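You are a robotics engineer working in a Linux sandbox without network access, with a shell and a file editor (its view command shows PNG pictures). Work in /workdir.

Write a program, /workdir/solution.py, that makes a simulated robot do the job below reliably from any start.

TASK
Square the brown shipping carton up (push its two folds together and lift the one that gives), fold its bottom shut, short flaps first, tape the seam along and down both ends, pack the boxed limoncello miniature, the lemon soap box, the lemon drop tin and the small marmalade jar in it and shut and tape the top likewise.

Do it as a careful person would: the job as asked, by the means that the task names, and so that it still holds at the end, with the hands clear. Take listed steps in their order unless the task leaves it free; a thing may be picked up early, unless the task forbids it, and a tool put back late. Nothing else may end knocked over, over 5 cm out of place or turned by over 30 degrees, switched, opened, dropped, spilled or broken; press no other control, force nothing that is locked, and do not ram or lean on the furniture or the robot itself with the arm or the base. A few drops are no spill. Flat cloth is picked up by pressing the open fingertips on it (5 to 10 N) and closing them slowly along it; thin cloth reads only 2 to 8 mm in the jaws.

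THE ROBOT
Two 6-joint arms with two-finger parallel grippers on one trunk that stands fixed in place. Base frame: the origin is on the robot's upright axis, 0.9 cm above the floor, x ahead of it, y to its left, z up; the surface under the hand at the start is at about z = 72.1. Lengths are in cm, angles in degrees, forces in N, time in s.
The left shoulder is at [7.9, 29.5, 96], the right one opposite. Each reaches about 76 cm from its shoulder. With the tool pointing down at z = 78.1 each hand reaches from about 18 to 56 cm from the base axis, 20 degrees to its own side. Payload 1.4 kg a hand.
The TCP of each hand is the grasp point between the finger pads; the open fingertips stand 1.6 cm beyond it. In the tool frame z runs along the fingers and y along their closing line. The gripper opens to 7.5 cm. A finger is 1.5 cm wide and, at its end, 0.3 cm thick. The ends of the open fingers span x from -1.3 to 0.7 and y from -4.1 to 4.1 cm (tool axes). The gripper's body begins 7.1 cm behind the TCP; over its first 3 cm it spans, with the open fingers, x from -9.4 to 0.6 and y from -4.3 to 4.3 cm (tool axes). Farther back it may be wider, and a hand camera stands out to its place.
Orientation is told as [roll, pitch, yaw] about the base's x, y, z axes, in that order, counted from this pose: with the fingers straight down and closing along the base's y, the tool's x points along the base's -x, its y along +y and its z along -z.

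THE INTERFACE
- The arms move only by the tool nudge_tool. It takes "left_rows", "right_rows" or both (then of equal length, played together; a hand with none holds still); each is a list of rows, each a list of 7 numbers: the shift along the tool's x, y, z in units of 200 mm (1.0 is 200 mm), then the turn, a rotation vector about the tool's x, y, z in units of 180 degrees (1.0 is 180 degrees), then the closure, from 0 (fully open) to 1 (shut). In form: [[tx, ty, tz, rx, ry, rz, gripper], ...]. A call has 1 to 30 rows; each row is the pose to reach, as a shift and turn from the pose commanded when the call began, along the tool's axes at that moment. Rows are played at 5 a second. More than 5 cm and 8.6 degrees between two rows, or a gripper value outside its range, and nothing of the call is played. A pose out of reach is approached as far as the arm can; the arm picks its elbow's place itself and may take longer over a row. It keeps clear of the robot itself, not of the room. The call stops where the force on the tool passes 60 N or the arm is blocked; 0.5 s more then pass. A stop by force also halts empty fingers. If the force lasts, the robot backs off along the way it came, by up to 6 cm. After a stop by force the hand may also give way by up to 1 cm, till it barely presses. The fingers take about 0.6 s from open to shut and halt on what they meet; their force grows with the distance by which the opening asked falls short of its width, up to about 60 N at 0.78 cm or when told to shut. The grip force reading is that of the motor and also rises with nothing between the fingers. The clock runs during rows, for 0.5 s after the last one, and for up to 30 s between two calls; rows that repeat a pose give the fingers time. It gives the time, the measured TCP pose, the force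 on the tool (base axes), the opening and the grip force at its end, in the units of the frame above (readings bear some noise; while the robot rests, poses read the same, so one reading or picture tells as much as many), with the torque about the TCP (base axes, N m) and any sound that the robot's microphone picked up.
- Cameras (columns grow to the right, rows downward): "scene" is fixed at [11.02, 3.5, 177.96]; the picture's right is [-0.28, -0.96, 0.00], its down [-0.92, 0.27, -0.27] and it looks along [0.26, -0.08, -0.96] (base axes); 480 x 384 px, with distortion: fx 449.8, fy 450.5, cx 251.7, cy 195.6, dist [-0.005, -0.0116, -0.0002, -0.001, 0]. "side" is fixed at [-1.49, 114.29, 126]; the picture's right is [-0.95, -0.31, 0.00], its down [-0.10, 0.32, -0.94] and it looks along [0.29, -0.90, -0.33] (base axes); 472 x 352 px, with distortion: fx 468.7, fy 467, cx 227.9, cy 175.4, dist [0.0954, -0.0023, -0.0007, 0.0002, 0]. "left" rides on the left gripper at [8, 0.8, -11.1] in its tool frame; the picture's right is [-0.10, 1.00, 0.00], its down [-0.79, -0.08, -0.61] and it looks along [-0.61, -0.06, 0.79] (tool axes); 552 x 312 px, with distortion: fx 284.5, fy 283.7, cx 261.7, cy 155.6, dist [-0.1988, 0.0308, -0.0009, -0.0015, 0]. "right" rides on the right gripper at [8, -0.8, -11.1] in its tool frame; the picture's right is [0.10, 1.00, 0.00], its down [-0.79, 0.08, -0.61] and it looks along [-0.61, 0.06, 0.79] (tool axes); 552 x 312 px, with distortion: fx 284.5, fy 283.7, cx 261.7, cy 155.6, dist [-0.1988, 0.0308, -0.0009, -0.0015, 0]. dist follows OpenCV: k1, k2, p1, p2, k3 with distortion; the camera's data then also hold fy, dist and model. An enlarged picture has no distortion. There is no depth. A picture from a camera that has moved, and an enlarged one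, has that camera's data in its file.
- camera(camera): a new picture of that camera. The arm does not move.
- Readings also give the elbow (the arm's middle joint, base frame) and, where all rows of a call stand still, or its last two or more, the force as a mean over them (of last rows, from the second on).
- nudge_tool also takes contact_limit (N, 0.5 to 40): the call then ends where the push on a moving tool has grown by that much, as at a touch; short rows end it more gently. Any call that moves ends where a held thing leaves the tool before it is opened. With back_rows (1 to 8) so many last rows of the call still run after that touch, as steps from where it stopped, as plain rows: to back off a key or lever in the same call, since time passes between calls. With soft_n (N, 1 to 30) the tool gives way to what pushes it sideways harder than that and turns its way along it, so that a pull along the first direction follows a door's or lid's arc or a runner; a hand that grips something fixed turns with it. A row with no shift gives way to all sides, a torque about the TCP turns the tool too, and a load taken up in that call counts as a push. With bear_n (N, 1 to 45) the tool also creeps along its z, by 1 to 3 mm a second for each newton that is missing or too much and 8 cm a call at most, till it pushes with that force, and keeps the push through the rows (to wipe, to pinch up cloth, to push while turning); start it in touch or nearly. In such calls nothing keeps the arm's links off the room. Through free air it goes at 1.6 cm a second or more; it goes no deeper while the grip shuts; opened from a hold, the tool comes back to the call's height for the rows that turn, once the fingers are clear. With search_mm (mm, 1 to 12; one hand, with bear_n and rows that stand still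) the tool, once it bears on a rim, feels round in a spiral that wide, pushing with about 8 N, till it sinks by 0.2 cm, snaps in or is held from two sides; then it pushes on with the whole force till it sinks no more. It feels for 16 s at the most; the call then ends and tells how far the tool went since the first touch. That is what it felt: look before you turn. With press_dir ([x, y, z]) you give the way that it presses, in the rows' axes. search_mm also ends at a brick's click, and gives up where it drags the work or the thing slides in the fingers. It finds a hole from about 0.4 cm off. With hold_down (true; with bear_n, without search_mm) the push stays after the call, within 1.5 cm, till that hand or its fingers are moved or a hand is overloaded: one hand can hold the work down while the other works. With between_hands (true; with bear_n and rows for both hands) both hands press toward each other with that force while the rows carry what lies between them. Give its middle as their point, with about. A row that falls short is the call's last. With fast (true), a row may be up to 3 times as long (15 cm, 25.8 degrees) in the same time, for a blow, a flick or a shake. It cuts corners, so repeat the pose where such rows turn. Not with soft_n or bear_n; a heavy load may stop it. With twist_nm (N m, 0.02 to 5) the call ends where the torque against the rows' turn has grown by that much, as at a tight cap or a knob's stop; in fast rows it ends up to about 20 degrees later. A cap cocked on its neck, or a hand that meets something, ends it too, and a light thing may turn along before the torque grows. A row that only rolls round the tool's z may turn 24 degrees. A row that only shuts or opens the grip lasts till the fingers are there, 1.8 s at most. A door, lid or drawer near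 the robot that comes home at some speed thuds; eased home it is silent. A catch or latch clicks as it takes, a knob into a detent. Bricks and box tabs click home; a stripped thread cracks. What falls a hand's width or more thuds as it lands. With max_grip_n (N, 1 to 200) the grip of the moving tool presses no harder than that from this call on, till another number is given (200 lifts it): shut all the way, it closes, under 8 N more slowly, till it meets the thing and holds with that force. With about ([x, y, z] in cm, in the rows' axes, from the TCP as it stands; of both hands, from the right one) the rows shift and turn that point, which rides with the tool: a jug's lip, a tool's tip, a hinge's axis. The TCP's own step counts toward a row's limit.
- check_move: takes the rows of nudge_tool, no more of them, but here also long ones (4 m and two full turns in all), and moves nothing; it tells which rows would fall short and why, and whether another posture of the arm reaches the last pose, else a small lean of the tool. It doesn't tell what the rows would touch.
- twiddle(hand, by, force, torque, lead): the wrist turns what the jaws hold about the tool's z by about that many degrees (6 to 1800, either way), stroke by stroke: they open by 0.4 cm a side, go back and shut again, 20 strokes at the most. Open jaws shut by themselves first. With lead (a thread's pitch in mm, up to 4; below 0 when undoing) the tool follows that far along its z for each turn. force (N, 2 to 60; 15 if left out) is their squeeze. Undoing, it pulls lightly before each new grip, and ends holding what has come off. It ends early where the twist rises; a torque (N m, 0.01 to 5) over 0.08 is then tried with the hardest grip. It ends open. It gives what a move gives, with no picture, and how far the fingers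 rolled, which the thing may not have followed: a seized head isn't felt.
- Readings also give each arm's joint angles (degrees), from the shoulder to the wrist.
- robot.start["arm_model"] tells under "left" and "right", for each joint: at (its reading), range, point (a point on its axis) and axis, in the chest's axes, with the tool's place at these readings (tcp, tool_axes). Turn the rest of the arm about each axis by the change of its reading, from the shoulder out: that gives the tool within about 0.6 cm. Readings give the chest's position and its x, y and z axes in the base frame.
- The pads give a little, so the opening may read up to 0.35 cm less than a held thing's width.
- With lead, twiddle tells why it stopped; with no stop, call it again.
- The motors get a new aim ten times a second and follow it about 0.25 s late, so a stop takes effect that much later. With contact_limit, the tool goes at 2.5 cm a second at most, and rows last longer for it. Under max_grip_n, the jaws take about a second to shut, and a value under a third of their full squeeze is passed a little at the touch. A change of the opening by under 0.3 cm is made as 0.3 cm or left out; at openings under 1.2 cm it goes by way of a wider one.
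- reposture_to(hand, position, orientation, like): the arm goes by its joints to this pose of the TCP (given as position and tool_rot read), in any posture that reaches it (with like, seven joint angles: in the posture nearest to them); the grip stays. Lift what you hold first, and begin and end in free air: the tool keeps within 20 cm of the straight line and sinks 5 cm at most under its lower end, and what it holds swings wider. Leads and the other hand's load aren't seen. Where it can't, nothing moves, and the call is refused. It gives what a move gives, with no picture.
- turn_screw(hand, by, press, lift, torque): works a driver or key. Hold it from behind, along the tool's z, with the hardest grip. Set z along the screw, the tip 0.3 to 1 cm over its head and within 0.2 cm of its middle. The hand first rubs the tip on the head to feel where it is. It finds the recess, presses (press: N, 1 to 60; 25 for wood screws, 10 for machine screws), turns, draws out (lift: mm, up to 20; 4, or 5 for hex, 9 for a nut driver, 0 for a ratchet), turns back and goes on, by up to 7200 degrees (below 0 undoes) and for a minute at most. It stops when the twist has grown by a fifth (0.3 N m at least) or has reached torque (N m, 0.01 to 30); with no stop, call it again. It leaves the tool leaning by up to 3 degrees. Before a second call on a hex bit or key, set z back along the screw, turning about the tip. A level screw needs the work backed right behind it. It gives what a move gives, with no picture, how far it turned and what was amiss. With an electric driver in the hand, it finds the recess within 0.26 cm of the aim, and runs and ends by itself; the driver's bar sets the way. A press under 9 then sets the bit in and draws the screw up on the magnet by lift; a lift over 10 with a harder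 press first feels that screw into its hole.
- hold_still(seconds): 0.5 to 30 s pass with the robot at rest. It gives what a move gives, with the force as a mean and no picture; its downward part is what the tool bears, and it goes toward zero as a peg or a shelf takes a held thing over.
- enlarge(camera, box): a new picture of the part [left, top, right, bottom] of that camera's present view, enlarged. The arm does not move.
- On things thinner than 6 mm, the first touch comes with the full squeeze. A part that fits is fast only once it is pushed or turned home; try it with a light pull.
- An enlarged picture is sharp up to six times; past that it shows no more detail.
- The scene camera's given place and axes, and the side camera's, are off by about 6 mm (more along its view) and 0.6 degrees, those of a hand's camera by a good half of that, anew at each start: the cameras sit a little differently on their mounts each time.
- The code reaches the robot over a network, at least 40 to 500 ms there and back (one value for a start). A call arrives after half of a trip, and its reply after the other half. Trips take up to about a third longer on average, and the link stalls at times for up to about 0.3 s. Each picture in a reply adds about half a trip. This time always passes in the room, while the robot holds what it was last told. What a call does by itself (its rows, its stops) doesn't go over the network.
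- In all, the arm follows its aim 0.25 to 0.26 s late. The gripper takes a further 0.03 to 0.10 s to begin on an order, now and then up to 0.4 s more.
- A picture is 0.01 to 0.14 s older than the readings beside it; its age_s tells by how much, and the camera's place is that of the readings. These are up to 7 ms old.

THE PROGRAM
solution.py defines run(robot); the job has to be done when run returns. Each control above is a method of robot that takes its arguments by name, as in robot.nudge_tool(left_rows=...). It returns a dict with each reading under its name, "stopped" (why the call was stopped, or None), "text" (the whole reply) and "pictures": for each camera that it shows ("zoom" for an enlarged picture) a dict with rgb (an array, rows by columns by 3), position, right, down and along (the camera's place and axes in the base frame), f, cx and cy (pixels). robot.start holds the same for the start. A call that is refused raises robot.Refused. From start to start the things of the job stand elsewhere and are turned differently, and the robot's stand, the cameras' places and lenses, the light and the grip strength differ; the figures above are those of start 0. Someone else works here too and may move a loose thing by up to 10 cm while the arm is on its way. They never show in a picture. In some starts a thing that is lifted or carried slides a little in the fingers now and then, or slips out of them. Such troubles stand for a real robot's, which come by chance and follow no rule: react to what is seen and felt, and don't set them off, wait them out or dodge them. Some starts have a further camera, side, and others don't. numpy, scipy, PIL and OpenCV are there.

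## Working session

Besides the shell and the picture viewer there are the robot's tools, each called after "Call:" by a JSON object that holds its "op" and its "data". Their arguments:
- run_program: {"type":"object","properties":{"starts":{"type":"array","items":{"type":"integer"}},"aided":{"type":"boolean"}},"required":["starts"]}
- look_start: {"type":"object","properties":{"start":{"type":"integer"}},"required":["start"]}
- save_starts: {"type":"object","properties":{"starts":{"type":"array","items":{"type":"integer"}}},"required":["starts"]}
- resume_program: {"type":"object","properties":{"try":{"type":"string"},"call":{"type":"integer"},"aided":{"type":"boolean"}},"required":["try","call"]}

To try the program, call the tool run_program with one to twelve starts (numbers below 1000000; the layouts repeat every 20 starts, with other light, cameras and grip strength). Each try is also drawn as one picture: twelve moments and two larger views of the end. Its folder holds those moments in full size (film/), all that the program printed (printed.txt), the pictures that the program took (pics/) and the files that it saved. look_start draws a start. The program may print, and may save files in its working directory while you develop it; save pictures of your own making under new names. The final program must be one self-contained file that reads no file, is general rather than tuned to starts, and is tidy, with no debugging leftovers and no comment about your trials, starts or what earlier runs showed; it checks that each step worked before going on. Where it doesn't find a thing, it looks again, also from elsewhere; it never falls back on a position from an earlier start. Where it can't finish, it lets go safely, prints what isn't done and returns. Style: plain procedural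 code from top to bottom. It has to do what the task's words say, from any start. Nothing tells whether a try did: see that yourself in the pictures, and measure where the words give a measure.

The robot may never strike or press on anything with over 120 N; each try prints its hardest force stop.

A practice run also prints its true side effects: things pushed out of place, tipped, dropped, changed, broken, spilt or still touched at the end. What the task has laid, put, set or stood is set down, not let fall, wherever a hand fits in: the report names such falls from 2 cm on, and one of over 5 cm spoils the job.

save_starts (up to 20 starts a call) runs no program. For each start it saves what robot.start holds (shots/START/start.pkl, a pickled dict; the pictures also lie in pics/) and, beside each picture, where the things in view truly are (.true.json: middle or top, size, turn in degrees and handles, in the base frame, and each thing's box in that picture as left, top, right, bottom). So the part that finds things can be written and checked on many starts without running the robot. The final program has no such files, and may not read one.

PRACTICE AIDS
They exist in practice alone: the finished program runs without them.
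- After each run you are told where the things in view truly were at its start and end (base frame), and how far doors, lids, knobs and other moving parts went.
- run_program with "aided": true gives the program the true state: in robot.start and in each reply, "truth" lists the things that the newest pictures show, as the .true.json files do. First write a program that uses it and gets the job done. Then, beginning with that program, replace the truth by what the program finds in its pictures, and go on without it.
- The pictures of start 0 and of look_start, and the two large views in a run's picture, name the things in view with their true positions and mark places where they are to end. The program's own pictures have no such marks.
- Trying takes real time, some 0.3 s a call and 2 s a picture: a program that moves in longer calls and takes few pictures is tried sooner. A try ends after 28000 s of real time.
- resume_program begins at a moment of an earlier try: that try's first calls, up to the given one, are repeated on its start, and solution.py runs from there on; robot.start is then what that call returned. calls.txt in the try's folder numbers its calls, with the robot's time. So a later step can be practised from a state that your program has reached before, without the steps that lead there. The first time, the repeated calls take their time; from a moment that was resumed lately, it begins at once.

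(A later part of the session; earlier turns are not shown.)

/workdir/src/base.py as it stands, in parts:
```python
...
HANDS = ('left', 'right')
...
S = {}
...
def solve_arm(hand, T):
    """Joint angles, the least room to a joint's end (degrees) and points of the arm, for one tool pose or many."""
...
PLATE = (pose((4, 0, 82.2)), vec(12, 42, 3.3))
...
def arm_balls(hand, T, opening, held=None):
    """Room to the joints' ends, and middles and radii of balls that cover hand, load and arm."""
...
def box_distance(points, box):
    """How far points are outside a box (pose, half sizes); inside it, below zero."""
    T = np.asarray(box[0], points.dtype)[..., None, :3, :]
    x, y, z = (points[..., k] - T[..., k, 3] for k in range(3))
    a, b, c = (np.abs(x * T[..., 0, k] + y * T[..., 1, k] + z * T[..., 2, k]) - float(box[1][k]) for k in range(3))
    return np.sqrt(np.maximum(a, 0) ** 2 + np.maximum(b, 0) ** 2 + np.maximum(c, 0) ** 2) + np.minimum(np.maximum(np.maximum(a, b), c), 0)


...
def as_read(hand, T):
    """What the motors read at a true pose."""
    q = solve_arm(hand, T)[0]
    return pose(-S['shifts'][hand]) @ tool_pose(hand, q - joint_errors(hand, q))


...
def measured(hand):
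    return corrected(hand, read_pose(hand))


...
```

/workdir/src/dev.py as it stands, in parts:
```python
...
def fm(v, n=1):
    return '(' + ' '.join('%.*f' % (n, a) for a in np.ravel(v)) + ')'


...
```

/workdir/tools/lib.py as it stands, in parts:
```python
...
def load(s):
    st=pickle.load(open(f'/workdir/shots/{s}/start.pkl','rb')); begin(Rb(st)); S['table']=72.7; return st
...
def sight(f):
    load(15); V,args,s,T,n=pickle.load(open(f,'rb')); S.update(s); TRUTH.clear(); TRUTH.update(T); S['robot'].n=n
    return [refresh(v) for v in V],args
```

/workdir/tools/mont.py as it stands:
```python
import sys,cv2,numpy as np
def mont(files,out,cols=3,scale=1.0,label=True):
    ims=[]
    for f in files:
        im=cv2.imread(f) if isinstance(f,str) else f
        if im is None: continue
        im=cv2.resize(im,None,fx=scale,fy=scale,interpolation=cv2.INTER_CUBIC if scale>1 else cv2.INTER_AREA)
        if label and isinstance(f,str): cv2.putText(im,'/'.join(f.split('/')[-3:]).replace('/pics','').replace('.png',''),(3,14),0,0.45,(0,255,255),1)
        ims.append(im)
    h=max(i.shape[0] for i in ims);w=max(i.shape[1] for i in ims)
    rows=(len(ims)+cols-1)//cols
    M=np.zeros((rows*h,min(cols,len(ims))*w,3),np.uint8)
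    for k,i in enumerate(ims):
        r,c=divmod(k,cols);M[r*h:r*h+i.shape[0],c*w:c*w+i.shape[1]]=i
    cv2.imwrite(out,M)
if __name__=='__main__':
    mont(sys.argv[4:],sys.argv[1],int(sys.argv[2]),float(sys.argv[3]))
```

```bash
cd /workdir && cat src/plan.py
```

```text
# ---------------------------------------------------------------- the carton's shape

LENGTH, WIDTH, HEIGHT, BOARD, FLAP = 22.0, 15.0, 10.1, 0.35, 7.55
WALLS = ('front', 'right', 'back', 'left')
ENDS = {'bottom': -1, 'top': 1}


def panels(K, angle=90.0, folds=None):
    """Boxes (pose, half sizes) of walls and flaps. K is the carton's middle: x along the long walls, y to its top."""
    half = WIDTH / 2 * vec(math.cos(math.radians(angle)), 0, math.sin(math.radians(angle)))
    corners = [vec(x * LENGTH / 2, 0, 0) + s * half for x, s in ((-1, -1), (1, -1), (1, 1), (-1, 1))]
    boxes = {}
    for i, wall in enumerate(WALLS):
        a, b = corners[i], corners[(i + 1) % 4]
        span, height = np.linalg.norm(b - a) / 2, HEIGHT / 2 - BOARD * (i % 2)
        W = K @ pose((a + b) / 2, axes(np.cross(b - a, (0, 1, 0)), b - a)) @ pose((0, 0, -BOARD / 2))
        boxes[wall] = (W, vec(span, height, BOARD / 2))
        for end, s in ENDS.items():
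            hinge = W @ pose((0, s * height, 0), rot((s, 0, 0), (folds or {}).get((wall, end), 0.0)))
            boxes[wall, end] = (hinge @ pose((0, s * FLAP / 2, 0)), vec(span - BOARD, FLAP / 2, BOARD / 2))
    return boxes


# ---------------------------------------------------------------- keeping clear

def other(hand):
    return HANDS[hand == 'left']


def clearance(hand, T, opening=None, boxes=None, touching=False, partner=True, handled=()):
    """Room to the joints' ends and distance to all that is known, for a stack of tool poses; fingers may meet handled boxes."""
    room, middles, radii = arm_balls(hand, T, S['gap'][hand] if opening is None else opening, S['held'][hand])
    if boxes is None:
        boxes = [box for thing in S['things'].values() for box in thing]
    middles = np.moveaxis(np.ascontiguousarray(np.moveaxis(middles, -1, 0), np.float32), 0, -1)
    free = middles[..., 2] - float(S['table'])
    for box in boxes:
        free = np.minimum(free, box_distance(middles, box))
    if touching:
        free[..., :PALM] = (free[..., :PALM] - radii[:PALM]) * np.repeat(8 / (1.8 - FINGER[:, 1]), 2) + radii[:PALM]
        free[..., :2] = 9
    for box in handled:
        free[..., PALM:] = np.minimum(free[..., PALM:], box_distance(middles[..., PALM:, :], box) + 1)
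    free = np.minimum(free, box_distance(middles, PLATE) - 1.5)
    for place in FEET.values():
        foot = box_distance(middles[..., :-len(ARM_RADII), :], (pose(place - 4 * UP), vec(6, 6, 8)))
        free[..., :-len(ARM_RADII)] = np.minimum(free[..., :-len(ARM_RADII)], foot - 1.5)
    if partner is not False:
        mate = other(hand)
        _, theirs, sizes = arm_balls(mate, measured(mate) if partner is True else partner, S['gap'][mate], S['held'][mate])
        free = np.minimum(free, (ball_distances(middles, np.float32(theirs)) - sizes).min(-1) - 3)
    return room, (free - radii).min(-1)


def joint_line(hand, a, b, step=3.5, turn_step=8.0):
    """Tool poses along a straight line between two sets of joint angles."""
    T = tool_pose(hand, np.linspace(a, b, 13))
    shift = np.linalg.norm(np.diff(T[:, :3, 3], axis=0), axis=1).max()
    turn = np.linalg.norm(rotvec(T[1:, :3, :3] @ np.swapaxes(T[:-1, :3, :3], 1, 2)), axis=1).max()
    return tool_pose(hand, np.linspace(a, b, 2 + int(12 * max(shift / step, turn / turn_step)))[1:])


def route(hand, start, goal, margin):
    """Tool poses of a clear way between two poses, by up to two stations."""
    ends = np.array([start, goal])
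    a, b = solve_arm(hand, ends)[0]
    end_room = clearance(hand, ends)[1] - 0.3

    def clear(p, q):
        T = joint_line(hand, p, q, 2.0, 5.0)
        away = np.linalg.norm(T[:, None, :3, 3] - ends[:, :3, 3], axis=-1)
        return (clearance(hand, T)[1] >= np.minimum(margin, (end_room + 0.2 * away).min(1))).all()

    def length(*way):
        return sum(np.linalg.norm((p - q) * vec(1, 1, 0.7, 0.4, 0.4, 0.25), axis=-1) for p, q in zip(way, way[1:]))

    way = [a, b]
    if not clear(a, b):
        dice = np.random.default_rng(0)
        stations = a + (b - a) * dice.random((900, 1)) + dice.normal(size=(900, 6)) * dice.uniform(4, 35, (900, 1))
        stations = np.clip(stations, JOINT_RANGE[:, 0] + vec(5, 5, 30, 5, 8, 5), JOINT_RANGE[:, 1] - 8)
        T = tool_pose(hand, stations)
        stations = stations[(clearance(hand, T)[1] > margin) & (np.abs(solve_arm(hand, T)[0] - stations).max(1) < 1)]
        firsts, lasts = [], []
        for q in stations[np.argsort(length(a, stations, b))]:
            first, last = clear(a, q), clear(q, b)
            ways = [[a, q, b]] if first and last else [[a, q, p, b] for p in lasts[:5] if first] + [[a, p, q, b] for p in firsts[:5] if last]
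            way = next((w for w in ways if len(w) == 3 or clear(w[1], w[2])), None)
            if way:
                break
            firsts, lasts = firsts + [q] * int(first), lasts + [q] * int(last)
        else:
            if margin < 1:
                raise Failed('no clear way for the %s hand' % hand)
            return route(hand, start, goal, margin - 1.5)
    return [T for p, q in zip(way, way[1:]) for T in joint_line(hand, p, q)]


def way_out(hand, margin):
    """Tool poses that lead a hand off the nearest things by the steepest way, till it is so far from them."""
    way, dice = [S['aim'][hand]], np.random.default_rng(0)
    while (now := clearance(hand, way[-1])[1]) < margin:
        steps = dice.normal(size=(300, 6))
        T = within_range(hand, solve_arm(hand, way[-1])[0] + steps / np.linalg.norm(steps, axis=1, keepdims=True) * vec(2, 2, 2.5, 3.5, 3.5, 4))
        room, free = clearance(hand, T)
        k = np.argmax(free * (room > 3))
        if room[k] <= 3 or free[k] < now + 0.2:
            break
        way.append(T[k])
    return way


def travel(hand, goal, opening=None, margin=3.0):
    """Takes a hand through free air to a pose."""
    room, free = clearance(hand, goal, opening)
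    if room < -15 or free < -1.5:
        raise Failed('the %s hand cannot reach where it should go' % hand)
    before = S['gap'][hand]
    S['gap'][hand] = max(before, opening or 0)
    way = route(hand, S['aim'][hand], goal, margin) + [goal]
    if S['held'][hand] is None:
        play({hand: way}, {hand: before if opening is None else opening})
    else:
        move(speed=10, turn_speed=24, **{hand: way})


def slanted(azimuths, leans, rolls):
    """All hand rotations with the fingers leaning so far from straight down toward these headings, and so rolled."""
    grid = np.stack(np.meshgrid(azimuths, -np.asarray(leans, float), rolls, indexing='ij'), -1).reshape(-1, 3)
    return Rotation.from_euler('ZYZ', grid, degrees=True).as_matrix() @ FINGERS_DOWN


def placed(points, R, spot=TIP):
    """Tool poses that put a spot of the hand at these points; for a stack of rotations, one row of poses for each."""
    R = R[:, None] if R.ndim == 3 else R
    return pose(np.asarray(points, float) - R @ np.asarray(spot, float), R)


def merits(hand, paths, bonus=0.0, enough=2.5, **settings):
    """How well each of these paths (paths x poses x 4 x 4) keeps clear of things and of the joints' ends."""
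    room = solve_arm(hand, paths)[1].min(1)
    able = room > 3
    free = np.full(len(paths), -99.0)
    if able.any():
        free[able] = clearance(hand, paths[able], **settings)[1].min(1)
    least = np.minimum(free, room / 6)
    return np.minimum(least, enough) + 3 * np.minimum(least - 0.5, 0) + 0.05 * np.minimum(free, 6) + 0.01 * np.minimum(room, 30) + bonus


def choose(hand, paths, bonus=0.0, enough=2.5, **settings):
    """Which of these paths is the best, and its merit."""
    merit = merits(hand, paths, bonus, enough, **settings)
    k = np.argmax(merit)
    dbg_choice(hand, paths[k], settings)  #dev
    return k, merit[k]


def pairs_apart(lefts, rights, opening):
    """The least distance between the two arms, for each of the left paths with each of the right; the fingers may come nearer."""
    (_, ours, radii), (_, theirs, _) = arm_balls('left', lefts, opening), arm_balls('right', rights, opening)
    radii, theirs = np.float32(radii - 0.8 * (np.arange(len(radii)) < PALM)), np.float32(theirs)
    return np.array([(ball_distances(balls, theirs) - (radii + radii[:, None])).reshape(len(rights), -1).min(1) for balls in np.float32(ours)])


def choose_pair(paths, bonus, enough=1.5, **settings):
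    """The best two paths to be played together, one of each hand's."""
    best = {}
    for hand in HANDS:
        merit = merits(hand, paths[hand], bonus[hand], enough, partner=False, **settings)
        order = np.argsort(-merit)[:max(1, np.sum(merit > merit.max() - 4))]
        order = order[np.unique(np.geomspace(1, len(order), 70).astype(int) - 1)]
        best[hand] = paths[hand][order], merit[order]
    free = pairs_apart(best['left'][0], best['right'][0], settings['opening'])
    total = best['left'][1][:, None] + best['right'][1] + np.minimum(free, 5) + 3 * np.minimum(free - 3.5, 0)
    pair = {hand: best[hand][0][k] for hand, k in zip(HANDS, np.unravel_index(total.argmax(), total.shape))}
    for h in HANDS: dbg_choice(h, pair[h], dict(settings, partner=False))  #dev
    if S.get('verbose', 0) > 1: print('   apart %.1f' % arms_apart(*pair.values()).min())  #dev
    return pair
```

```bash
cd /workdir && cat src/square.py && cat runs/110_start122/log.txt | cut -c1-220 | head -80
```

```text
# ---------------------------------------------------------------- squaring the carton

FLAT_OUTLINE = outline((-LENGTH / 2, -HEIGHT / 2 - FLAP), (LENGTH / 2 + WIDTH, HEIGHT / 2 + FLAP))
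FLAT_GYRATION, PIN_FORCE = 11, 12


def bench_frame():
    """The pose, on the bench, of the middle of the wall that the carton lies on."""
    C = S['carton'] @ pose((-WIDTH / 2 * math.cos(math.radians(S['angle'])), 0, 0))
    return pose(on_bench(C[:3, 3]), C[:3, :3])


def opened(C, angle):
    return C @ pose(fold_place(angle, WIDTH / 2) - (LENGTH / 2, 0, -BOARD)), angle, {}


def fold_place(angle, reach=WIDTH):
    """A point of the wall that rises as the carton opens."""
    return vec(LENGTH / 2 + reach * math.cos(math.radians(angle)), 0, reach * math.sin(math.radians(angle)))


def pushers(lean):
    """Hand rotations in which the flank of the closed fingers faces a fold, with their tips leaning so far along x."""
    return np.array([rot((1, 0, 0), spin) @ rot((0, -1, 0), lean) @ down(yaw) for spin in range(-30, 51, 5) for yaw in (90, -90)])


def rocked(T, C, degrees):
    return turned(T, at(T, TIP), C[:3, 1], degrees)


def edgewise(turns, flattest):
    """Those of the hand rotations in which the fingertips can press on level card; laid flat on it, they would catch in it."""
    return turns[np.abs(turns[:, 2, 1]) < flattest]


def pinning():
    """Tool poses, as seen from the carton, that pin its lower flap."""
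    turns = edgewise(slanted(range(0, 91, 10), range(30, 61, 5), range(-110, 111, 10)), 0.72)
    return placed([(1, -11, 0.3), (-2, -11, 0.3)], turns).reshape(-1, 1, 4, 4)


def squaring_hands(C):
    """How well the hands can square the carton here, and their rotations: to stop the left fold, push the right one, pin a flap."""
    jobs = (('left', placed([(-11, -1, 0), (-13.2, -1, 0)], pushers(15)), (24, 0, -7), ()),
            ('right', placed([(25, -1, 0.5), (27.8, -1, 0), fold_place(45), fold_place(90)], pushers(-4)), (-24, 0, 0), ()),
            ('left', pinning(), (0, 0, -PIN_FORCE), (28, 50, 135)))
    merit, turns = [], []
    for hand, paths, push, angles in jobs:
        bonus = np.linalg.norm(push) / 3 * (utmost(hand, C @ paths[:, 0], (C[:3, :3] @ push, TIP))[1] - 1)
        boxes = boxes_but('carton') + [box for angle in angles for box in panels(*opened(C, angle)).values()]
        bonus -= np.abs(paths[:, 0, 2, 0] + 0.3) * (not angles)
        k, best = choose(hand, C @ paths, bonus, 1.5, opening=0.1, boxes=boxes, touching=True, partner=False)
        merit.append(best)
        turns.append(paths[k, 0, :3, :3])
    return merit, turns


def squaring_place(now):
    """The best place to square the carton at, and how much better it is than the present one."""
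    places = np.vstack([now, grid_of(np.arange(38, 56, 2), np.arange(-34, 1, 2), np.arange(-134, -79, 6))])
    needed = np.vstack([FLAT_OUTLINE, (-13, -1, 0.5), (29, -2, 0.5), *[(-16, y, 5) for y in range(-12, 13, 4)]])
    room = room_for(bench_pose(places), needed, 5 + 0.9 * np.maximum(needed[:, 0] - LENGTH / 2, 0), 'carton')
    merit = np.minimum(room, 2.5) + 2 * np.minimum(room - 1, 0) - np.linalg.norm((places - (46, -15, -118)) / (4, 12, 12), axis=1)
    merit[0] -= 9 * (abs(now[2] + 107) > 32)
    tried = [(merit[k] + np.minimum(squaring_hands(bench_pose(places[k]))[0], 2).sum(), k) for k in [0, *np.argsort(-merit)[:60]]]
    if S.get('verbose'): print('   squaring place', fm(places[max(tried)[1]], 0), '%.1f room %.1f; now' % (max(tried)[0], room[max(tried)[1]]), fm(now, 0), '%.1f' % tried[0][0])  #dev
    return places[max(tried)[1]], max(tried)[0] - tried[0][0]


def drags(now, goal):
    """The carton's way to the goal, or to a station on a clear way there, and paths for fingertips that drag it by its top."""
    detours = np.random.default_rng(0).normal(size=(600, 3)) * np.linspace(0, 1, 600)[:, None]
    stations = (now + goal) / 2 + detours * (6, 6, 12)
    ways = np.concatenate([np.linspace(now, stations, 8)[1:], np.linspace(stations, goal, 8)[1:-1]])
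    room = room_for(bench_pose(ways), FLAT_OUTLINE, 14, 'carton')
    k = np.argmax(np.minimum(room, 1).sum(0) - 2 * np.linalg.norm(detours, axis=1) ** 0.5)
    way = bench_pose(np.linspace(now, goal if k == 0 and abs(goal[2] - now[2]) < 60 else stations[k], 7))
    spots, paths, bonus = grid_of((-8, -2, 4, 10, 15), (-9, -3, 3, 9), 0.8), {}, {}
    turns = gripping(slanted(range(0, 360, 20), (10, 20, 30, 40, 50), range(0, 360, 20)), -UP)
    for hand in HANDS:
        aside = SIDE[hand] * (spots - (3, 0, 0)) @ way[3, 1, :3]
        paths[hand] = np.concatenate([placed([at(C, p) for C in way], turns) for p in spots[aside > 3]])
        bonus[hand] = np.repeat(aside[aside > 3] / 8, len(turns)) - paths[hand][:, 0, 2, 2]
    settings = {'opening': 0.1, 'touching': True, 'boxes': boxes_but('carton')}
    return way, {hand: path for hand, path in choose_pair(paths, bonus, 3, **settings).items() if merits(hand, path[None], **settings) > 1}


def flat_distance(A, B):
    """How far the flat carton's outline moves between two poses."""
    return np.linalg.norm(at(A, FLAT_OUTLINE) - at(B, FLAT_OUTLINE)) / math.sqrt(len(FLAT_OUTLINE))


def edge_push(now, goal):
    """The carton's way under the push at its edge that takes it nearest to the goal, and the path for a fingertip that pushes so."""
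    middle, pushes, plans = FLAT_OUTLINE.mean(0), [], []
    for spot, slant, length in itertools.product(FLAT_OUTLINE - middle, (-25, 0, 25), (2, 4, 7, 11, 16, 22)):
        inward = -np.sign(spot) * (np.abs(spot) > np.ptp(FLAT_OUTLINE, axis=0) / 2 - 0.1)
        if inward @ inward == 1:
            push = rot(UP, slant) @ inward
            spin = np.cross(spot, push) / FLAT_GYRATION ** 2
            step = length / 6 / np.linalg.norm(push + np.cross(spin, spot))
            stride = placed(middle + step * push, from_rotvec(np.degrees(step * spin)), middle)
            way = bench_pose(now) @ np.array([np.linalg.matrix_power(stride, k) for k in range(7)])
            points = np.array([on_bench(at(C, middle + spot - inward * (0.3 if k else 3))) for k, C in enumerate(way)])
            room = np.min([room_for(way, FLAT_OUTLINE, 14, 'carton'), points @ S['edge'][0] - S['edge'][1], box_distance(points + 9 * UP, PLATE) - 5], 0)
            pushes.append((np.minimum(room, 1).sum() - flat_distance(way[-1], bench_pose(goal)), way, points, way[3, :3, :3] @ inward))
    turns = slanted(range(0, 360, 30), (0, 15, 30, 45), range(0, 360, 30))
    for gain, way, points, push in sorted(pushes, key=lambda plan: -plan[0]):
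        if any(plan[0] > gain + 2.5 for plan in plans):
            break
        paths = placed(points, gripping(turns[np.abs(turns[:, :, 2] @ push) < 0.35], push))
        for hand in HANDS:
            k, merit = choose(hand, paths, -paths[:, 0, 2, 2], 2, opening=0.1, touching=True, partner=False, boxes=boxes_but('carton'))
            plans.append((gain + merit, way, {hand: paths[k]}))
    return max(plans, key=lambda plan: plan[0])[1:]


def feel_along(paths, newtons):
    """The closed fingers go down till they bear on what is under them, and pull along their paths."""
    for hand in paths:
        travel(hand, eased(hand, shifted(paths[hand][0], 4 * UP)), 0.1)
    pulls, rises = dict.fromkeys(paths, np.zeros(3)), dict.fromkeys(paths, 0.5)
    for k in (0, 0, 0, 1, 1, 2, 3, 4, 5, 6, 6, 6):
        move(speed=5, **{hand: pressing(hand, shifted(path[k], rises[hand] * UP), (pulls[hand] - newtons * UP, TIP)) for hand, path in paths.items()})
        for hand, path in paths.items():
            short = at(path[k], TIP) - at(measured(hand), TIP)
            pulls[hand], rises[hand] = np.clip(pulls[hand] + short * (1.3, 1.3, 0), -9, 9), max(-short[2] - 0.4 * (k == 0), -2.5)
    move(speed=8, **{hand: [measured(hand), eased(hand, shifted(measured(hand), 5 * UP))] for hand in paths})


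def place_flat_carton(tolerance):
    """Slides the flat carton till it lies about as well for squaring as it can; if it doesn't follow a drag, it is pushed."""
    dragging = True
    dragging = not globals().get('BY_EDGE')  #dev
    for attempt in range(10):
        C = bench_frame()
        now = vec(*C[:2, 3], wrap(heading(C[:3, 0]) + 110) - 110)
        goal, gain = squaring_place(now)
        if gain < tolerance + attempt / 6:
            break
        way, paths = drags(now, goal) if dragging else edge_push(now, goal)
        print('   drag' if dragging else '   edge', *paths, fm([*way[-1][:2, 3], heading(way[-1][:3, 0])], 0))  #dev
        if paths:
            feel_along(paths, 8 if dragging else 3)
            note_carton(*opened(way[-1], FLAT_ANGLE))
            see_flat_carton(on_bench(S['carton'][:3, 3]), 22)
        progress = flat_distance(C, bench_pose(goal)) - flat_distance(bench_frame(), bench_pose(goal))
        dragging ^= bool(progress < 0.25 * flat_distance(C, way[-1]))


def tip_distance():
    return np.linalg.norm(at(measured('left'), TIP) - at(measured('right'), TIP))


def push_folds(newtons):
    """The hands push the two folds together, rocking till they bear evenly on them, and the right one lifts its fold as it gives."""
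    C = bench_frame()
    (stop, push, _), along = squaring_hands(C)[1], C[:3, 0]
    stop, start = C @ placed((-11.7, -1, 0), stop), C @ placed((27.8, -1, 0), push)
    travel('left', eased('left', shifted(stop, 4 * UP - 1.5 * along)), 0.1)
    move(speed=5, left=[shifted(stop, UP - 1.5 * along), shifted(stop, -1.5 * along), pressing('left', stop, (-3 * UP, TIP))])
    travel('right', eased('right', shifted(start, 4 * UP)), 0.1)
    move(speed=3, right=[start, shifted(start, -4 * along)])

    def squeeze(angle, strength=12, left=0, right=0):
        T = C @ placed(fold_place(angle) - (1.2, 1, 0.5), push)
        thrust = unit(at(stop, TIP) - at(T, TIP)) * strength
        move(speed=4, turn_speed=10, wait=2, left=pressing('left', rocked(stop, C, left), (-thrust * (1, 1, 0) - 7 * UP, TIP)),
             right=pressing('right', rocked(T, C, right), (thrust, TIP)))
        if S.get('verbose', 0) > 1: print('%d,%d,%d %.0f/%.0f d%.1f:%.1f' % (angle, left, right, -force('left') @ along, force('right') @ along, tip_distance(), true_carton()[1]), end=' | ')  #dev
        return tip_distance()

    flat = squeeze(FLAT_ANGLE)
    for left, right in ((0, 0), (-6, 0), (6, 0), (-6, -3), (6, -3), (-6, 3), (6, 3), (0, 0)):
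        squeeze(7, newtons, left, right)
    squeeze(20, 15)
    gave = squeeze(38) < flat - 1
    for angle in (54, 68, 82) if gave else (20, FLAT_ANGLE):
        squeeze(angle, 10)
    shot()  #dev
    move(speed=6, right=list(C @ placed([fold_place(65, 15), fold_place(40, 16), fold_place(20, 17.5)], push)) if gave else start,
         left=pressing('left', stop, (-3 * UP, TIP)))
    move(speed=8, left=[stop, eased('left', shifted(stop, 6 * UP - 2 * along))], right=eased('right', shifted(S['aim']['right'], 3 * UP)))
    note_carton(*opened(C, 30 if gave else FLAT_ANGLE))
    see_carton(spread=2.5, angle_spread=15)


def overbend():
    """With the lower flap pinned, pushes the walls so far past square that they spring back to square."""
    C, now = bench_frame(), S['angle']
    angles = np.r_[np.linspace(now - 12, 136, 9), 120, 100, 82]
    states = [opened(C, a) for a in np.maximum(angles, now)]
    points = [fold_place(a) - fold_place(max(a, 90), 3) + fold_place(0, 0) for a in angles]
    pushes = placed(points, gripping(slanted(range(90, 271, 15), (10, 20, 30, 40), range(0, 360, 15)), vec(-1, 0, 0)))
    pins = C @ pinning().repeat(len(angles), 1)
    bonus = {'left': 3 * utmost('left', pins[:, 0], (-PIN_FORCE * UP, TIP))[1], 'right': -pushes[:, 0, 0, 2]}
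    pair = choose_pair({'left': pins, 'right': C @ pushes}, bonus, 2, opening=0.1, touching=True, **surroundings(states, ['right', 'back']))
    pin, way = pair['left'][0], pair['right']
    strengths = np.r_[np.clip((angles[:8] - now) / 8, 0, 5), 10, 4, 1.5, 0]
    thrusts = [C[:3, :3] @ rot((0, -1, 0), a) @ UP * strength for a, strength in zip(angles, strengths)]
    travel('left', pin @ pose((0, 0, -5)), 0.1)
    move(speed=4, left=[shifted(pin, 1.2 * UP), pin, pressing('left', pin, (-PIN_FORCE * UP, TIP))])
    travel('right', shifted(way[0], 2 * C[:3, 0]), 0.1)
    for part, wait in ((slice(9), 6), (slice(9, None), 0)):
        move(speed=7, wait=wait, right=[pressing('right', T, (thrust, TIP)) for T, thrust in zip(way[part], thrusts[part])],
             left=[pressing('left', pin, (-thrust * (1, 1, 0) - PIN_FORCE * UP, TIP)) for thrust in thrusts[part]])
        if wait and S.get('verbose', 0) > 1: shot(); dbg('', 'right', TIP, C, ' '); true_carton('pushed')  #dev
    move(speed=6, left=[pin, pin @ pose((0, 0, -5))], right=shifted(way[-1], 4 * C[:3, 0] + 3 * UP))
    note_carton(*opened(C, 88))
    S['outcomes'] = [opened(C, angle)[:2] for angle in (88, 35, FLAT_ANGLE)]
    see_carton(spread=2, angle_spread=12)


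def square_up():
    for attempt in range(8):
        if S['angle'] < 10:
            place_flat_carton(1 + attempt)
        if S['angle'] < 22:
            push_folds(22 + attempt)
        elif S['angle'] < 86.5 and S['carton'][2, 2] > 0.9:
            overbend()
        else:
            return
    raise Failed('the carton does not stay square')
   squaring place (44 -26 -122) 3.2 room 1.0; now (35 -30 -95) -10.8
   drag left right (39 -24 -106)
   squaring place (44 -26 -122) 3.2 room 1.0; now (36 -25 -99) -11.1
   drag left right (44 -26 -122)
   squaring place (44 -26 -122) 3.2 room 1.0; now (43 -27 -119) 2.5
   calibrated on 19 of 19 tips 4 cost 41 table 71.94
   calibrated on 19 of 19 tips 4 cost 42 table 71.95
   seek gun right 0.82 (38.4 -72.0 72.0) -5 0.0 6
CHECKPOINT 1 call 116 clock 302.1
   squaring place (46 -30 -116) 5.9 room 3.1; now (43 -27 -119) 5.1
[141] push_folds: (41 -32 -117) a34  sh0.87 | a34 
   [143] left hand out of reach, approached as far as the arm can: row 22 (row 22: the arm would meet the robot's body; short by 0.8 cm and 1.0 degrees)
Trouble: a hand met something
   FAILED [144] play:361 < move:382 < overbend:1379 < square_up:1398
[154] take_stock: (41 -33 -119) a34  sh0.79 | a34 
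   [156] left hand out of reach, approached as far as the arm can: row 24 (row 24: the arm would meet the robot's body; short by 0.8 cm and 1.0 degrees)
Trouble: a hand met something
   FAILED [157] play:361 < move:382 < overbend:1379 < square_up:1398
[167] take_stock: (41 -33 -120) a34  sh0.81 | a34 
   [169] left hand out of reach, approached as far as the arm can: row 21 (row 21: the arm would meet the robot's body; short by 0.3 cm and 0.0 degrees)
Trouble: a hand met something
   FAILED [170] play:361 < move:382 < overbend:1379 < square_up:1398
[180] take_stock: (41 -33 -122) a34  sh0.80 | a34 
   [184] left hand out of reach, approached as far as the arm can: row 9 (row 9: the arm would meet the robot's body; short by 0.3 cm and 1.0 degrees)
Trouble: a hand met something
   FAILED [186] play:361 < move:382 < overbend:1382 < square_up:1398
[197] take_stock: (41 -32 -122) a34  sh0.85 | a34 
   [199] left hand out of reach, approached as far as the arm can: row 23 (row 23: the arm would meet the robot's body; short by 0.8 cm and 1.0 degrees)
Trouble: a hand met something
   FAILED [200] play:361 < move:382 < overbend:1379 < square_up:1398
[210] take_stock: (41 -32 -123) a34  sh0.80 | a34 
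Not done: square the carton, fold the bottom shut, tape the bottom, pack the goods, fold the top shut, tape the top, put the tape gun back
```

```bash
cd /workdir && cat > tools/body1.py <<'EOF'
import pickle, glob, sys, re
for f in sorted(glob.glob('runs/1[01]*_start*/log.pkl'))+sorted(glob.glob('runs/9*_start*/log.pkl')):
    try: L=pickle.load(open(f,'rb'))
    except Exception as e: continue
    for i,(c,r,a) in enumerate(L):
        t=r.get('text','') if isinstance(r,dict) else ''
        if "robot's body" in t:
            m=[l for l in t.split('\n') if 'body' in l]
            print(f.split('/')[1], i, c[0] if isinstance(c,tuple) else c, m[0][:260])
EOF
python3 tools/body1.py | cut -c1-330 | tail -40
```

```text
(no output)
```

```bash
cd /workdir && cat src/dev.py | head -120; cat tools/lg4.py; grep -l "robot's body" runs/*/log.txt runs/*/printed.txt 2>/dev/null | tail -40
```

```text
# ---------------------------------------------------------------- development aids
import pickle, time, os
np.set_printoptions(precision=2, suppress=True, linewidth=200)
TRUTH = {}


class Spy:
    def __init__(self, robot):
        self.r = robot; self.start = robot.start; self.Refused = robot.Refused; self.n = 0; self.log = []
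        self.keep(robot.start)
    def keep(self, reply):
        for t in reply.get('truth') or []:
            TRUTH[t['name'].replace('brown shipping ', '')] = dict(t, call=self.n)
    def __getattr__(self, name):
        def call(**k):
            self.n += 1
            reply = getattr(self.r, name)(**k)
            self.keep(reply)
            if 'left_position' in reply and 'aim' in S:
                self.log.append((self.n, {k: v for k, v in reply.items() if k not in ('pictures', 'text')}, dict(S['aim'])))
                if len(self.log) % 5 == 0 or 'out of reach' in reply['text']: pickle.dump(self.log, open('log.pkl', 'wb'))
            if name == 'check_move' and (falls_short(reply) or not S.get('checked')): S['checked'] = 1; print('   check', reply['text'][:300].replace('\n', ' | '))
            if name in ('nudge_tool', 'hold_still', 'reposture_to'):
                extra = [l for l in reply['text'].split('\n') if not l.startswith(('stops so far', 'clock', 'left_', 'right_', 'chest', 'left joints', 'right joints', 'heard: rip'))]
                if extra: print('   [%d]' % self.n, ' | '.join(extra))
            return reply
        return call


def force(hand):
    return np.array(S['reading'][hand + '_force'], float)


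def show(tag, *hands):
    for h in hands or HANDS:
        M, A = measured(h), S['aim'][h]
        print('[%d] %s %s' % (S['robot'].n, tag, h[0]), fm(M[:3, 3]), 'err', fm(M[:3, 3] - A[:3, 3]), 'rot', fm(rotvec(M[:3, :3] @ A[:3, :3].T), 0), 'F', fm(force(h), 0), 'gap', gap(h))


def raw_project(c, P):
    d = np.asarray(P, float) - c['position']
    z = d @ c['along']
    return vec(c['cx'] + c['f'] * (d @ c['right']) / z, c['cy'] + c['f'] * (d @ c['down']) / z), z


def peek(cam, centre, radius):
    c = S['cams'][cam]
    (u, v), z = raw_project(c, centre)
    h, w = c['shape']
    a = min(c['f'] * radius / z, w / 2); b = a * h / w
    u = np.clip(u, a, w - a); v = np.clip(v, b, h - b)
    return S['robot'].enlarge(camera=cam, box=[int(u - a), int(v - b), int(u + a), int(v + b)])['pictures']['zoom']


def tstate(tag='', gun=False):
    n = S['robot'].n
    out = []
    for k, t in TRUTH.items():
        if t['call'] != n: continue
        if k == 'carton' or (gun and k == 'blue tape gun'): out.append('%s %s yaw %g tilt %s' % (k, fm(t['centre']), t.get('yaw'), t.get('tilt')))
        elif 'now' in t and abs(t['now']) > 1.0 and k not in ('carton back wall',): out.append('%s=%g' % (''.join(w[0] if i else w[:2] for i, w in enumerate(k.split()[1:3])), t['now']))
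    print('[%d] %s truth:' % (n, tag), '; '.join(out))


def checkpoint(name):
    note(S['robot'].hold_still(seconds=0.5))
    pickle.dump(({k: v for k, v in S.items() if k not in ('robot', 'whole')}, TRUTH, S['robot'].n), open('ck_%s.pkl' % name, 'wb'))
    print('CHECKPOINT', name, 'call', S['robot'].n, 'clock', S['reading']['clock'])


def dev_begin(robot, state=None):
    spy = Spy(robot)
    if state and robot.start['clock'] > 0:
        import base64, zlib
        s, t, n = min((pickle.loads(zlib.decompress(base64.b64decode(x))) for x in state), key=lambda c: abs(c[0]['reading']['clock'] - robot.start['clock']))
        S.clear(); S.update(s); TRUTH.update(t); spy.n = n; S['robot'] = spy; S.setdefault('taped', None); S.setdefault('shifts', dict.fromkeys(HANDS, np.zeros(3))); S.setdefault('slippery', False)
        note(robot.start)
    else:
        begin(spy)
        S['cams'] = {k: dict({a: b for a, b in p.items() if a != 'rgb'}, shape=p['rgb'].shape[:2]) for k, p in robot.start['pictures'].items()}
    S['verbose'] = 1; S['legs'] = SEE_LEGS
    return spy


def carton0():
    t = TRUTH['carton']
    return pose([t['centre'][0], t['centre'][1], t['foot_top_z'][0]], rot(UP, t['yaw']))


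def tip(p, R, off=(0, 0, 1.6)):
    return pose(np.asarray(p, float) - R @ np.asarray(off, float), R)


def chk(hand, Ts):
    r = [solve_arm(hand, T) for T in (Ts if isinstance(Ts, list) else [Ts])]
    k = int(np.argmin([a[1] for a in r]))
    if r[k][1] < 3: print('!! reach', hand, k, r[k][0], round(r[k][1], 1))
    return Ts


def fm(v, n=1):
    return '(' + ' '.join('%.*f' % (n, a) for a in np.ravel(v)) + ')'


def lean(d, t):
    return unit(d) * math.sin(math.radians(t)) - UP * math.cos(math.radians(t))





def gun0():
    t = TRUTH['blue tape gun']
    return pose([t['centre'][0], t['centre'][1], t['foot_top_z'][0]], rot(UP, t['yaw'])) @ pose((3.8, 0.93, 0))


def true_carton(tag=None):
    """(K, angle, folds) from the newest truth."""
    if not TRUTH: return
    n = max(t['call'] for k, t in TRUTH.items() if k.startswith('carton ') and 'now' in t)
"""lg4.py RUN FROM TO [hand]: TCP measured / aim in the base frame"""
exec(open('/workdir/tools/lib.py').read())
d='/workdir/runs/'+sys.argv[1]; a0,b0=int(sys.argv[2]),int(sys.argv[3]); h=(sys.argv[4:]or['right'])[0]
sight(max(f for f in glob.glob(d+'/sight_*') if int(f[-8:-4])<a0))
print('table %.1f'%S['table'], 'gun home', fm(S['gun home'][:3,3]), heading(S['gun home'][:3,0]))
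for n,r,a in pickle.load(open(d+'/log.pkl','rb')):
    if a0<=n<=b0:
        S['reading']=r; M=measured(h)
        print(n,fm(M[:3,3]),'err',fm(M[:3,3]-a[h][:3,3]),fm(rotvec(M[:3,:3]@a[h][:3,:3].T),0),'z',fm(M[:3,2],2),'y %.0f'%heading(M[:3,1]),'F',fm(force(h),0),'%.2f/%.0f'%(gap(h),grip_force(h)),fm(solve_arm(h,M)[0],0),r.get('heard') or '')
runs/107_start115/log.txt
runs/110_start122/log.txt
runs/110_start137/log.txt
runs/010_start3/printed.txt
```

```bash
cd /workdir && grep -h "robot's body" runs/107_start115/log.txt runs/110_start137/log.txt runs/010_start3/printed.txt | cut -c1-260; cat > tools/body1.py <<'EOF'
exec(open('/workdir/tools/lib.py').read())
def look(run, calls, h):
    d='/workdir/runs/'+run
    sight(max(f for f in glob.glob(d+'/sight_*') if int(f[-8:-4])<calls[0]))
    S.setdefault('shifts', dict.fromkeys(HANDS, np.zeros(3)))
    print(run, 'shift', fm(S['shifts'][h]), 'offs', fm(S['offsets'][h]))
    for n,r,a in pickle.load(open(d+'/log.pkl','rb')):
        if n in calls:
            S['reading']=r; M=measured(h)
            _,m,rad=arm_balls(h,a[h],0.1)
            dd=box_distance(m,PLATE)-rad
            k=dd.argmin()
            sh=S['shifts']; Tr=as_read(h,a[h]); S['shifts']=dict.fromkeys(HANDS,np.zeros(3))
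            _,m2,_=arm_balls(h,Tr,0.1); d2=box_distance(m2,PLATE)-rad; q2=solve_arm(h,Tr)[0]; S['shifts']=sh
            print(n,'aim',fm(a[h][:3,3]),'z',fm(a[h][:3,2],2),'x',fm(a[h][:3,0],2),'q',fm(q2,0),'plate %.1f ball %d/%d'%(dd[k],k,len(dd)),fm(m[k]),'read %.1f'%d2.min(),fm(m2[d2.argmin()]), 'meas', fm(M[:3,3]))
look('110_start122',[141,142,143,144,155,156,168,169,181,182,183,184,198,199],'left')
EOF
python3 tools/body1.py; cat runs/110_start137/log.txt | cut -c1-200 | sed -n 1,200p | tail -75
```

```text
   [116] left hand out of reach, approached as far as the arm can: row 12 (row 12: the arm would meet the robot's body; short by 0.4 cm and 1.0 degrees)
   [781] right hand out of reach, approached as far as the arm can: row 5 (row 5: the arm would meet the robot's body; short by 0.7 cm and 1.0 degrees)
   [821] right hand out of reach, approached as far as the arm can: row 2 (row 2: the arm would meet the robot's body; short by 0.9 cm and 1.0 degrees)
   [1] left hand out of reach, approached as far as the arm can: row 19 (row 19: the arm would meet the robot's body; short by 2.3 cm and 3.0 degrees)
   [2] left hand out of reach, approached as far as the arm can: row 3 (row 3: the arm would meet the robot's body; short by 1.6 cm and 0.0 degrees)
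   [3] left hand out of reach, approached as far as the arm can: row 1 (row 1: the arm would meet the robot's body; short by 0.4 cm and 0.0 degrees)
   FAILED [724] pack_thing:2330 < pack_goods:2343
[733] take_stock: (41 -23 -75) a88 (0 -30 -2 -28) sh0.64 | a88 bt=-1 ft=0 lt=-28 rt=-28
[734] pack_thing: (41 -23 -75) a88  sh0.63 | a88 
   limoncello right take -0.1 put -2.2 pitch -18
   limoncello left take 0.3 put 2.0 pitch -6
   limoncello right take -0.1 put 1.9 pitch -18
   close limoncello 0.71 (-0.2 -0.2) 3
   grip 5.85/5 at l (-0.41 -1.21 2.67)(3 2 26) [753] pack_thing: (41 -23 -75) a88  sh0.62 | a88 
   limoncello right take -0.4 put -0.1 pitch -12
   limoncello left take 0.3 put 2.0 pitch -6
   limoncello right take -0.1 put 1.9 pitch -18
   close limoncello 0.75 (-0.2 -0.2) 0
   grip 5.93/7 at l (-0.54 -1.15 2.67)(4 1 28) [772] pack_thing: (41 -23 -75) a88  sh0.64 | a88 
   limoncello right take -0.1 put -0.1 pitch -12
   close limoncello 0.73 (-0.1 0.8) 0
   [781] right hand out of reach, approached as far as the arm can: row 5 (row 5: the arm would meet the robot's body; short by 0.7 cm and 1.0 degrees)
Trouble: a hand met something
   FAILED [782] play:361 < move:382 < follow:389 < transfer:2242 < pack_thing:2324 < pack_goods:2343
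[792] take_stock: (41 -23 -75) a88 (0 -31 -3 -28) sh0.63 | a88 bt=-1 ft=0 lt=-28 rt=-28
[793] pack_thing: (41 -23 -75) a88  sh0.63 | a88 
   limoncello right take -0.1 put -0.1 pitch -12
   limoncello left take 0.3 put 2.0 pitch -6
   limoncello right take -0.1 put 2.0 pitch -12
   close limoncello 0.73 (-0.2 -0.2) 0
   grip 5.40/8 at l (-0.47 -1.32 2.75)(3 2 27) [812] pack_thing: (41 -23 -75) a88  sh0.63 | a88 
   limoncello right take -0.1 put -0.1 pitch -12
   close limoncello 0.70 (-0.1 0.8) 0
   [821] right hand out of reach, approached as far as the arm can: row 2 (row 2: the arm would meet the robot's body; short by 0.9 cm and 1.0 degrees)
Trouble: a hand met something
   FAILED [822] play:361 < move:382 < follow:389 < transfer:2242 < pack_thing:2324 < pack_goods:2343
[832] take_stock: (41 -23 -75) a88 (0 -31 -2 -28) sh0.64 | a88 bt=-1 ft=0 lt=-28 rt=-28
[833] pack_thing: (41 -23 -75) a88  sh0.64 | a88 
   limoncello right take -0.1 put -0.1 pitch -12
   limoncello left take 0.3 put 2.0 pitch -6
   limoncello right take -0.1 put 1.9 pitch -18
   close limoncello 0.75 (-0.2 -0.2) 0
   grip 5.97/8 at l (-0.45 -1.19 2.72)(3 2 30) [852] pack_thing: (41 -23 -75) a88  sh0.63 | a88 
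   limoncello right take -0.5 put -0.1 pitch -12
   limoncello left take 0.3 put 2.0 pitch -6
   limoncello right take -0.0 put 1.9 pitch -18
   close limoncello 0.75 (-0.2 -0.2) 0
   grip 5.62/8 at l (-0.47 -1.31 2.73)(4 1 29) [871] pack_thing: (41 -23 -75) a88  sh0.63 | a88 
   limoncello right take -1.8 put -0.1 pitch -12
   limoncello left take 0.3 put 2.0 pitch -6
   limoncello right take -0.5 put 1.6 pitch -24
   close limoncello 0.72 (-0.2 -0.2) 3
   grip 5.97/8 at l (-0.59 -1.22 2.71)(3 1 28) [890] pack_thing: (41 -23 -75) a88  sh0.64 | a88 
   limoncello right take -1.9 put -0.1 pitch -12
   limoncello left take 1.3 put 2.0 pitch 6
   limoncello right take -0.7 put 1.6 pitch -24
   close limoncello 0.76 (-0.2 -0.1) 0
   grip 5.09/7 at l (-1.13 -1.72 2.86)(3 -3 35) [909] pack_thing: (41 -23 -75) a88  sh0.64 | a88 
   limoncello right take -2.9 put -4.1 pitch -36
   limoncello left take 0.0 put 2.0 pitch 12
   limoncello right take -2.2 put -0.1 pitch -42
   close limoncello 0.72 (-0.2 -0.1) 3
   grip 5.85/3 at l (-1.45 -1.75 2.71)(2 -3 18) [928] pack_thing: (41 -23 -75) a88  sh0.63 | a88 
   limoncello right take -6.1 put -4.1 pitch -36
   limoncello left take -3.0 put 2.0 pitch 18
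   limoncello right take -6.1 put 0.5 pitch -36
   shove limoncello left 5.1 (2.3 -5.5) 0
   unreachable ('(19.3 23.1 79.6)', '(-6 33 131 53 75 79)', '28')
Trouble: the left hand cannot reach where it should go
   FAILED [932] within_reach:265 < play:343 < travel:540 < shove:2286 < pack_thing:2322 < pack_goods:2343
[940] take_stock: (41 -23 -75) a88 (0 -30 -2 -28) sh0.65 | a88 bt=-1 ft=0 lt=-28 rt=-28
[941] pack_thing: (41 -23 -75) a88  sh0.64 | a88 
   limoncello right take -6.1 put -4.0 pitch -36
   limoncello left take -3.0 put 2.0 pitch 18
   limoncello right take -6.1 put 0.5 pitch -36
   shove limoncello left 5.1 (2.3 -5.5) 0
   unreachable ('(19.3 23.1 79.6)', '(-6 33 131 53 75 79)', '28')
Trouble: the left hand cannot reach where it should go
   FAILED [945] within_reach:265 < play:343 < travel:540 < shove:2286 < pack_thing:2322 < pack_goods:2343
[953] take_stock: (41 -23 -75) a88 (0 -31 -2 -28) sh0.64 | a88 bt=-1 ft=0 lt=-28 rt=-28
Not done: pack the goods, fold the top shut, tape the top, put the tape gun backTraceback (most recent call last):
  File "/workdir/tools/body1.py", line 16, in <module>
    look('110_start122',[141,142,143,144,155,156,168,169,181,182,183,184,198,199],'left')
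    ~~~~^^^^^^^^^^^^^^^^^^^^^^^^^^^^^^^^^^^^^^^^^^^^^^^^^^^^^^^^^^^^^^^^^^^^^^^^^^^^^^^^^
  File "/workdir/tools/body1.py", line 4, in look
    sight(max(f for f in glob.glob(d+'/sight_*') if int(f[-8:-4])<calls[0]))
          ~~~^^^^^^^^^^^^^^^^^^^^^^^^^^^^^^^^^^^^^^^^^^^^^^^^^^^^^^^^^^^^^^
ValueError: max() iterable argument is empty
```

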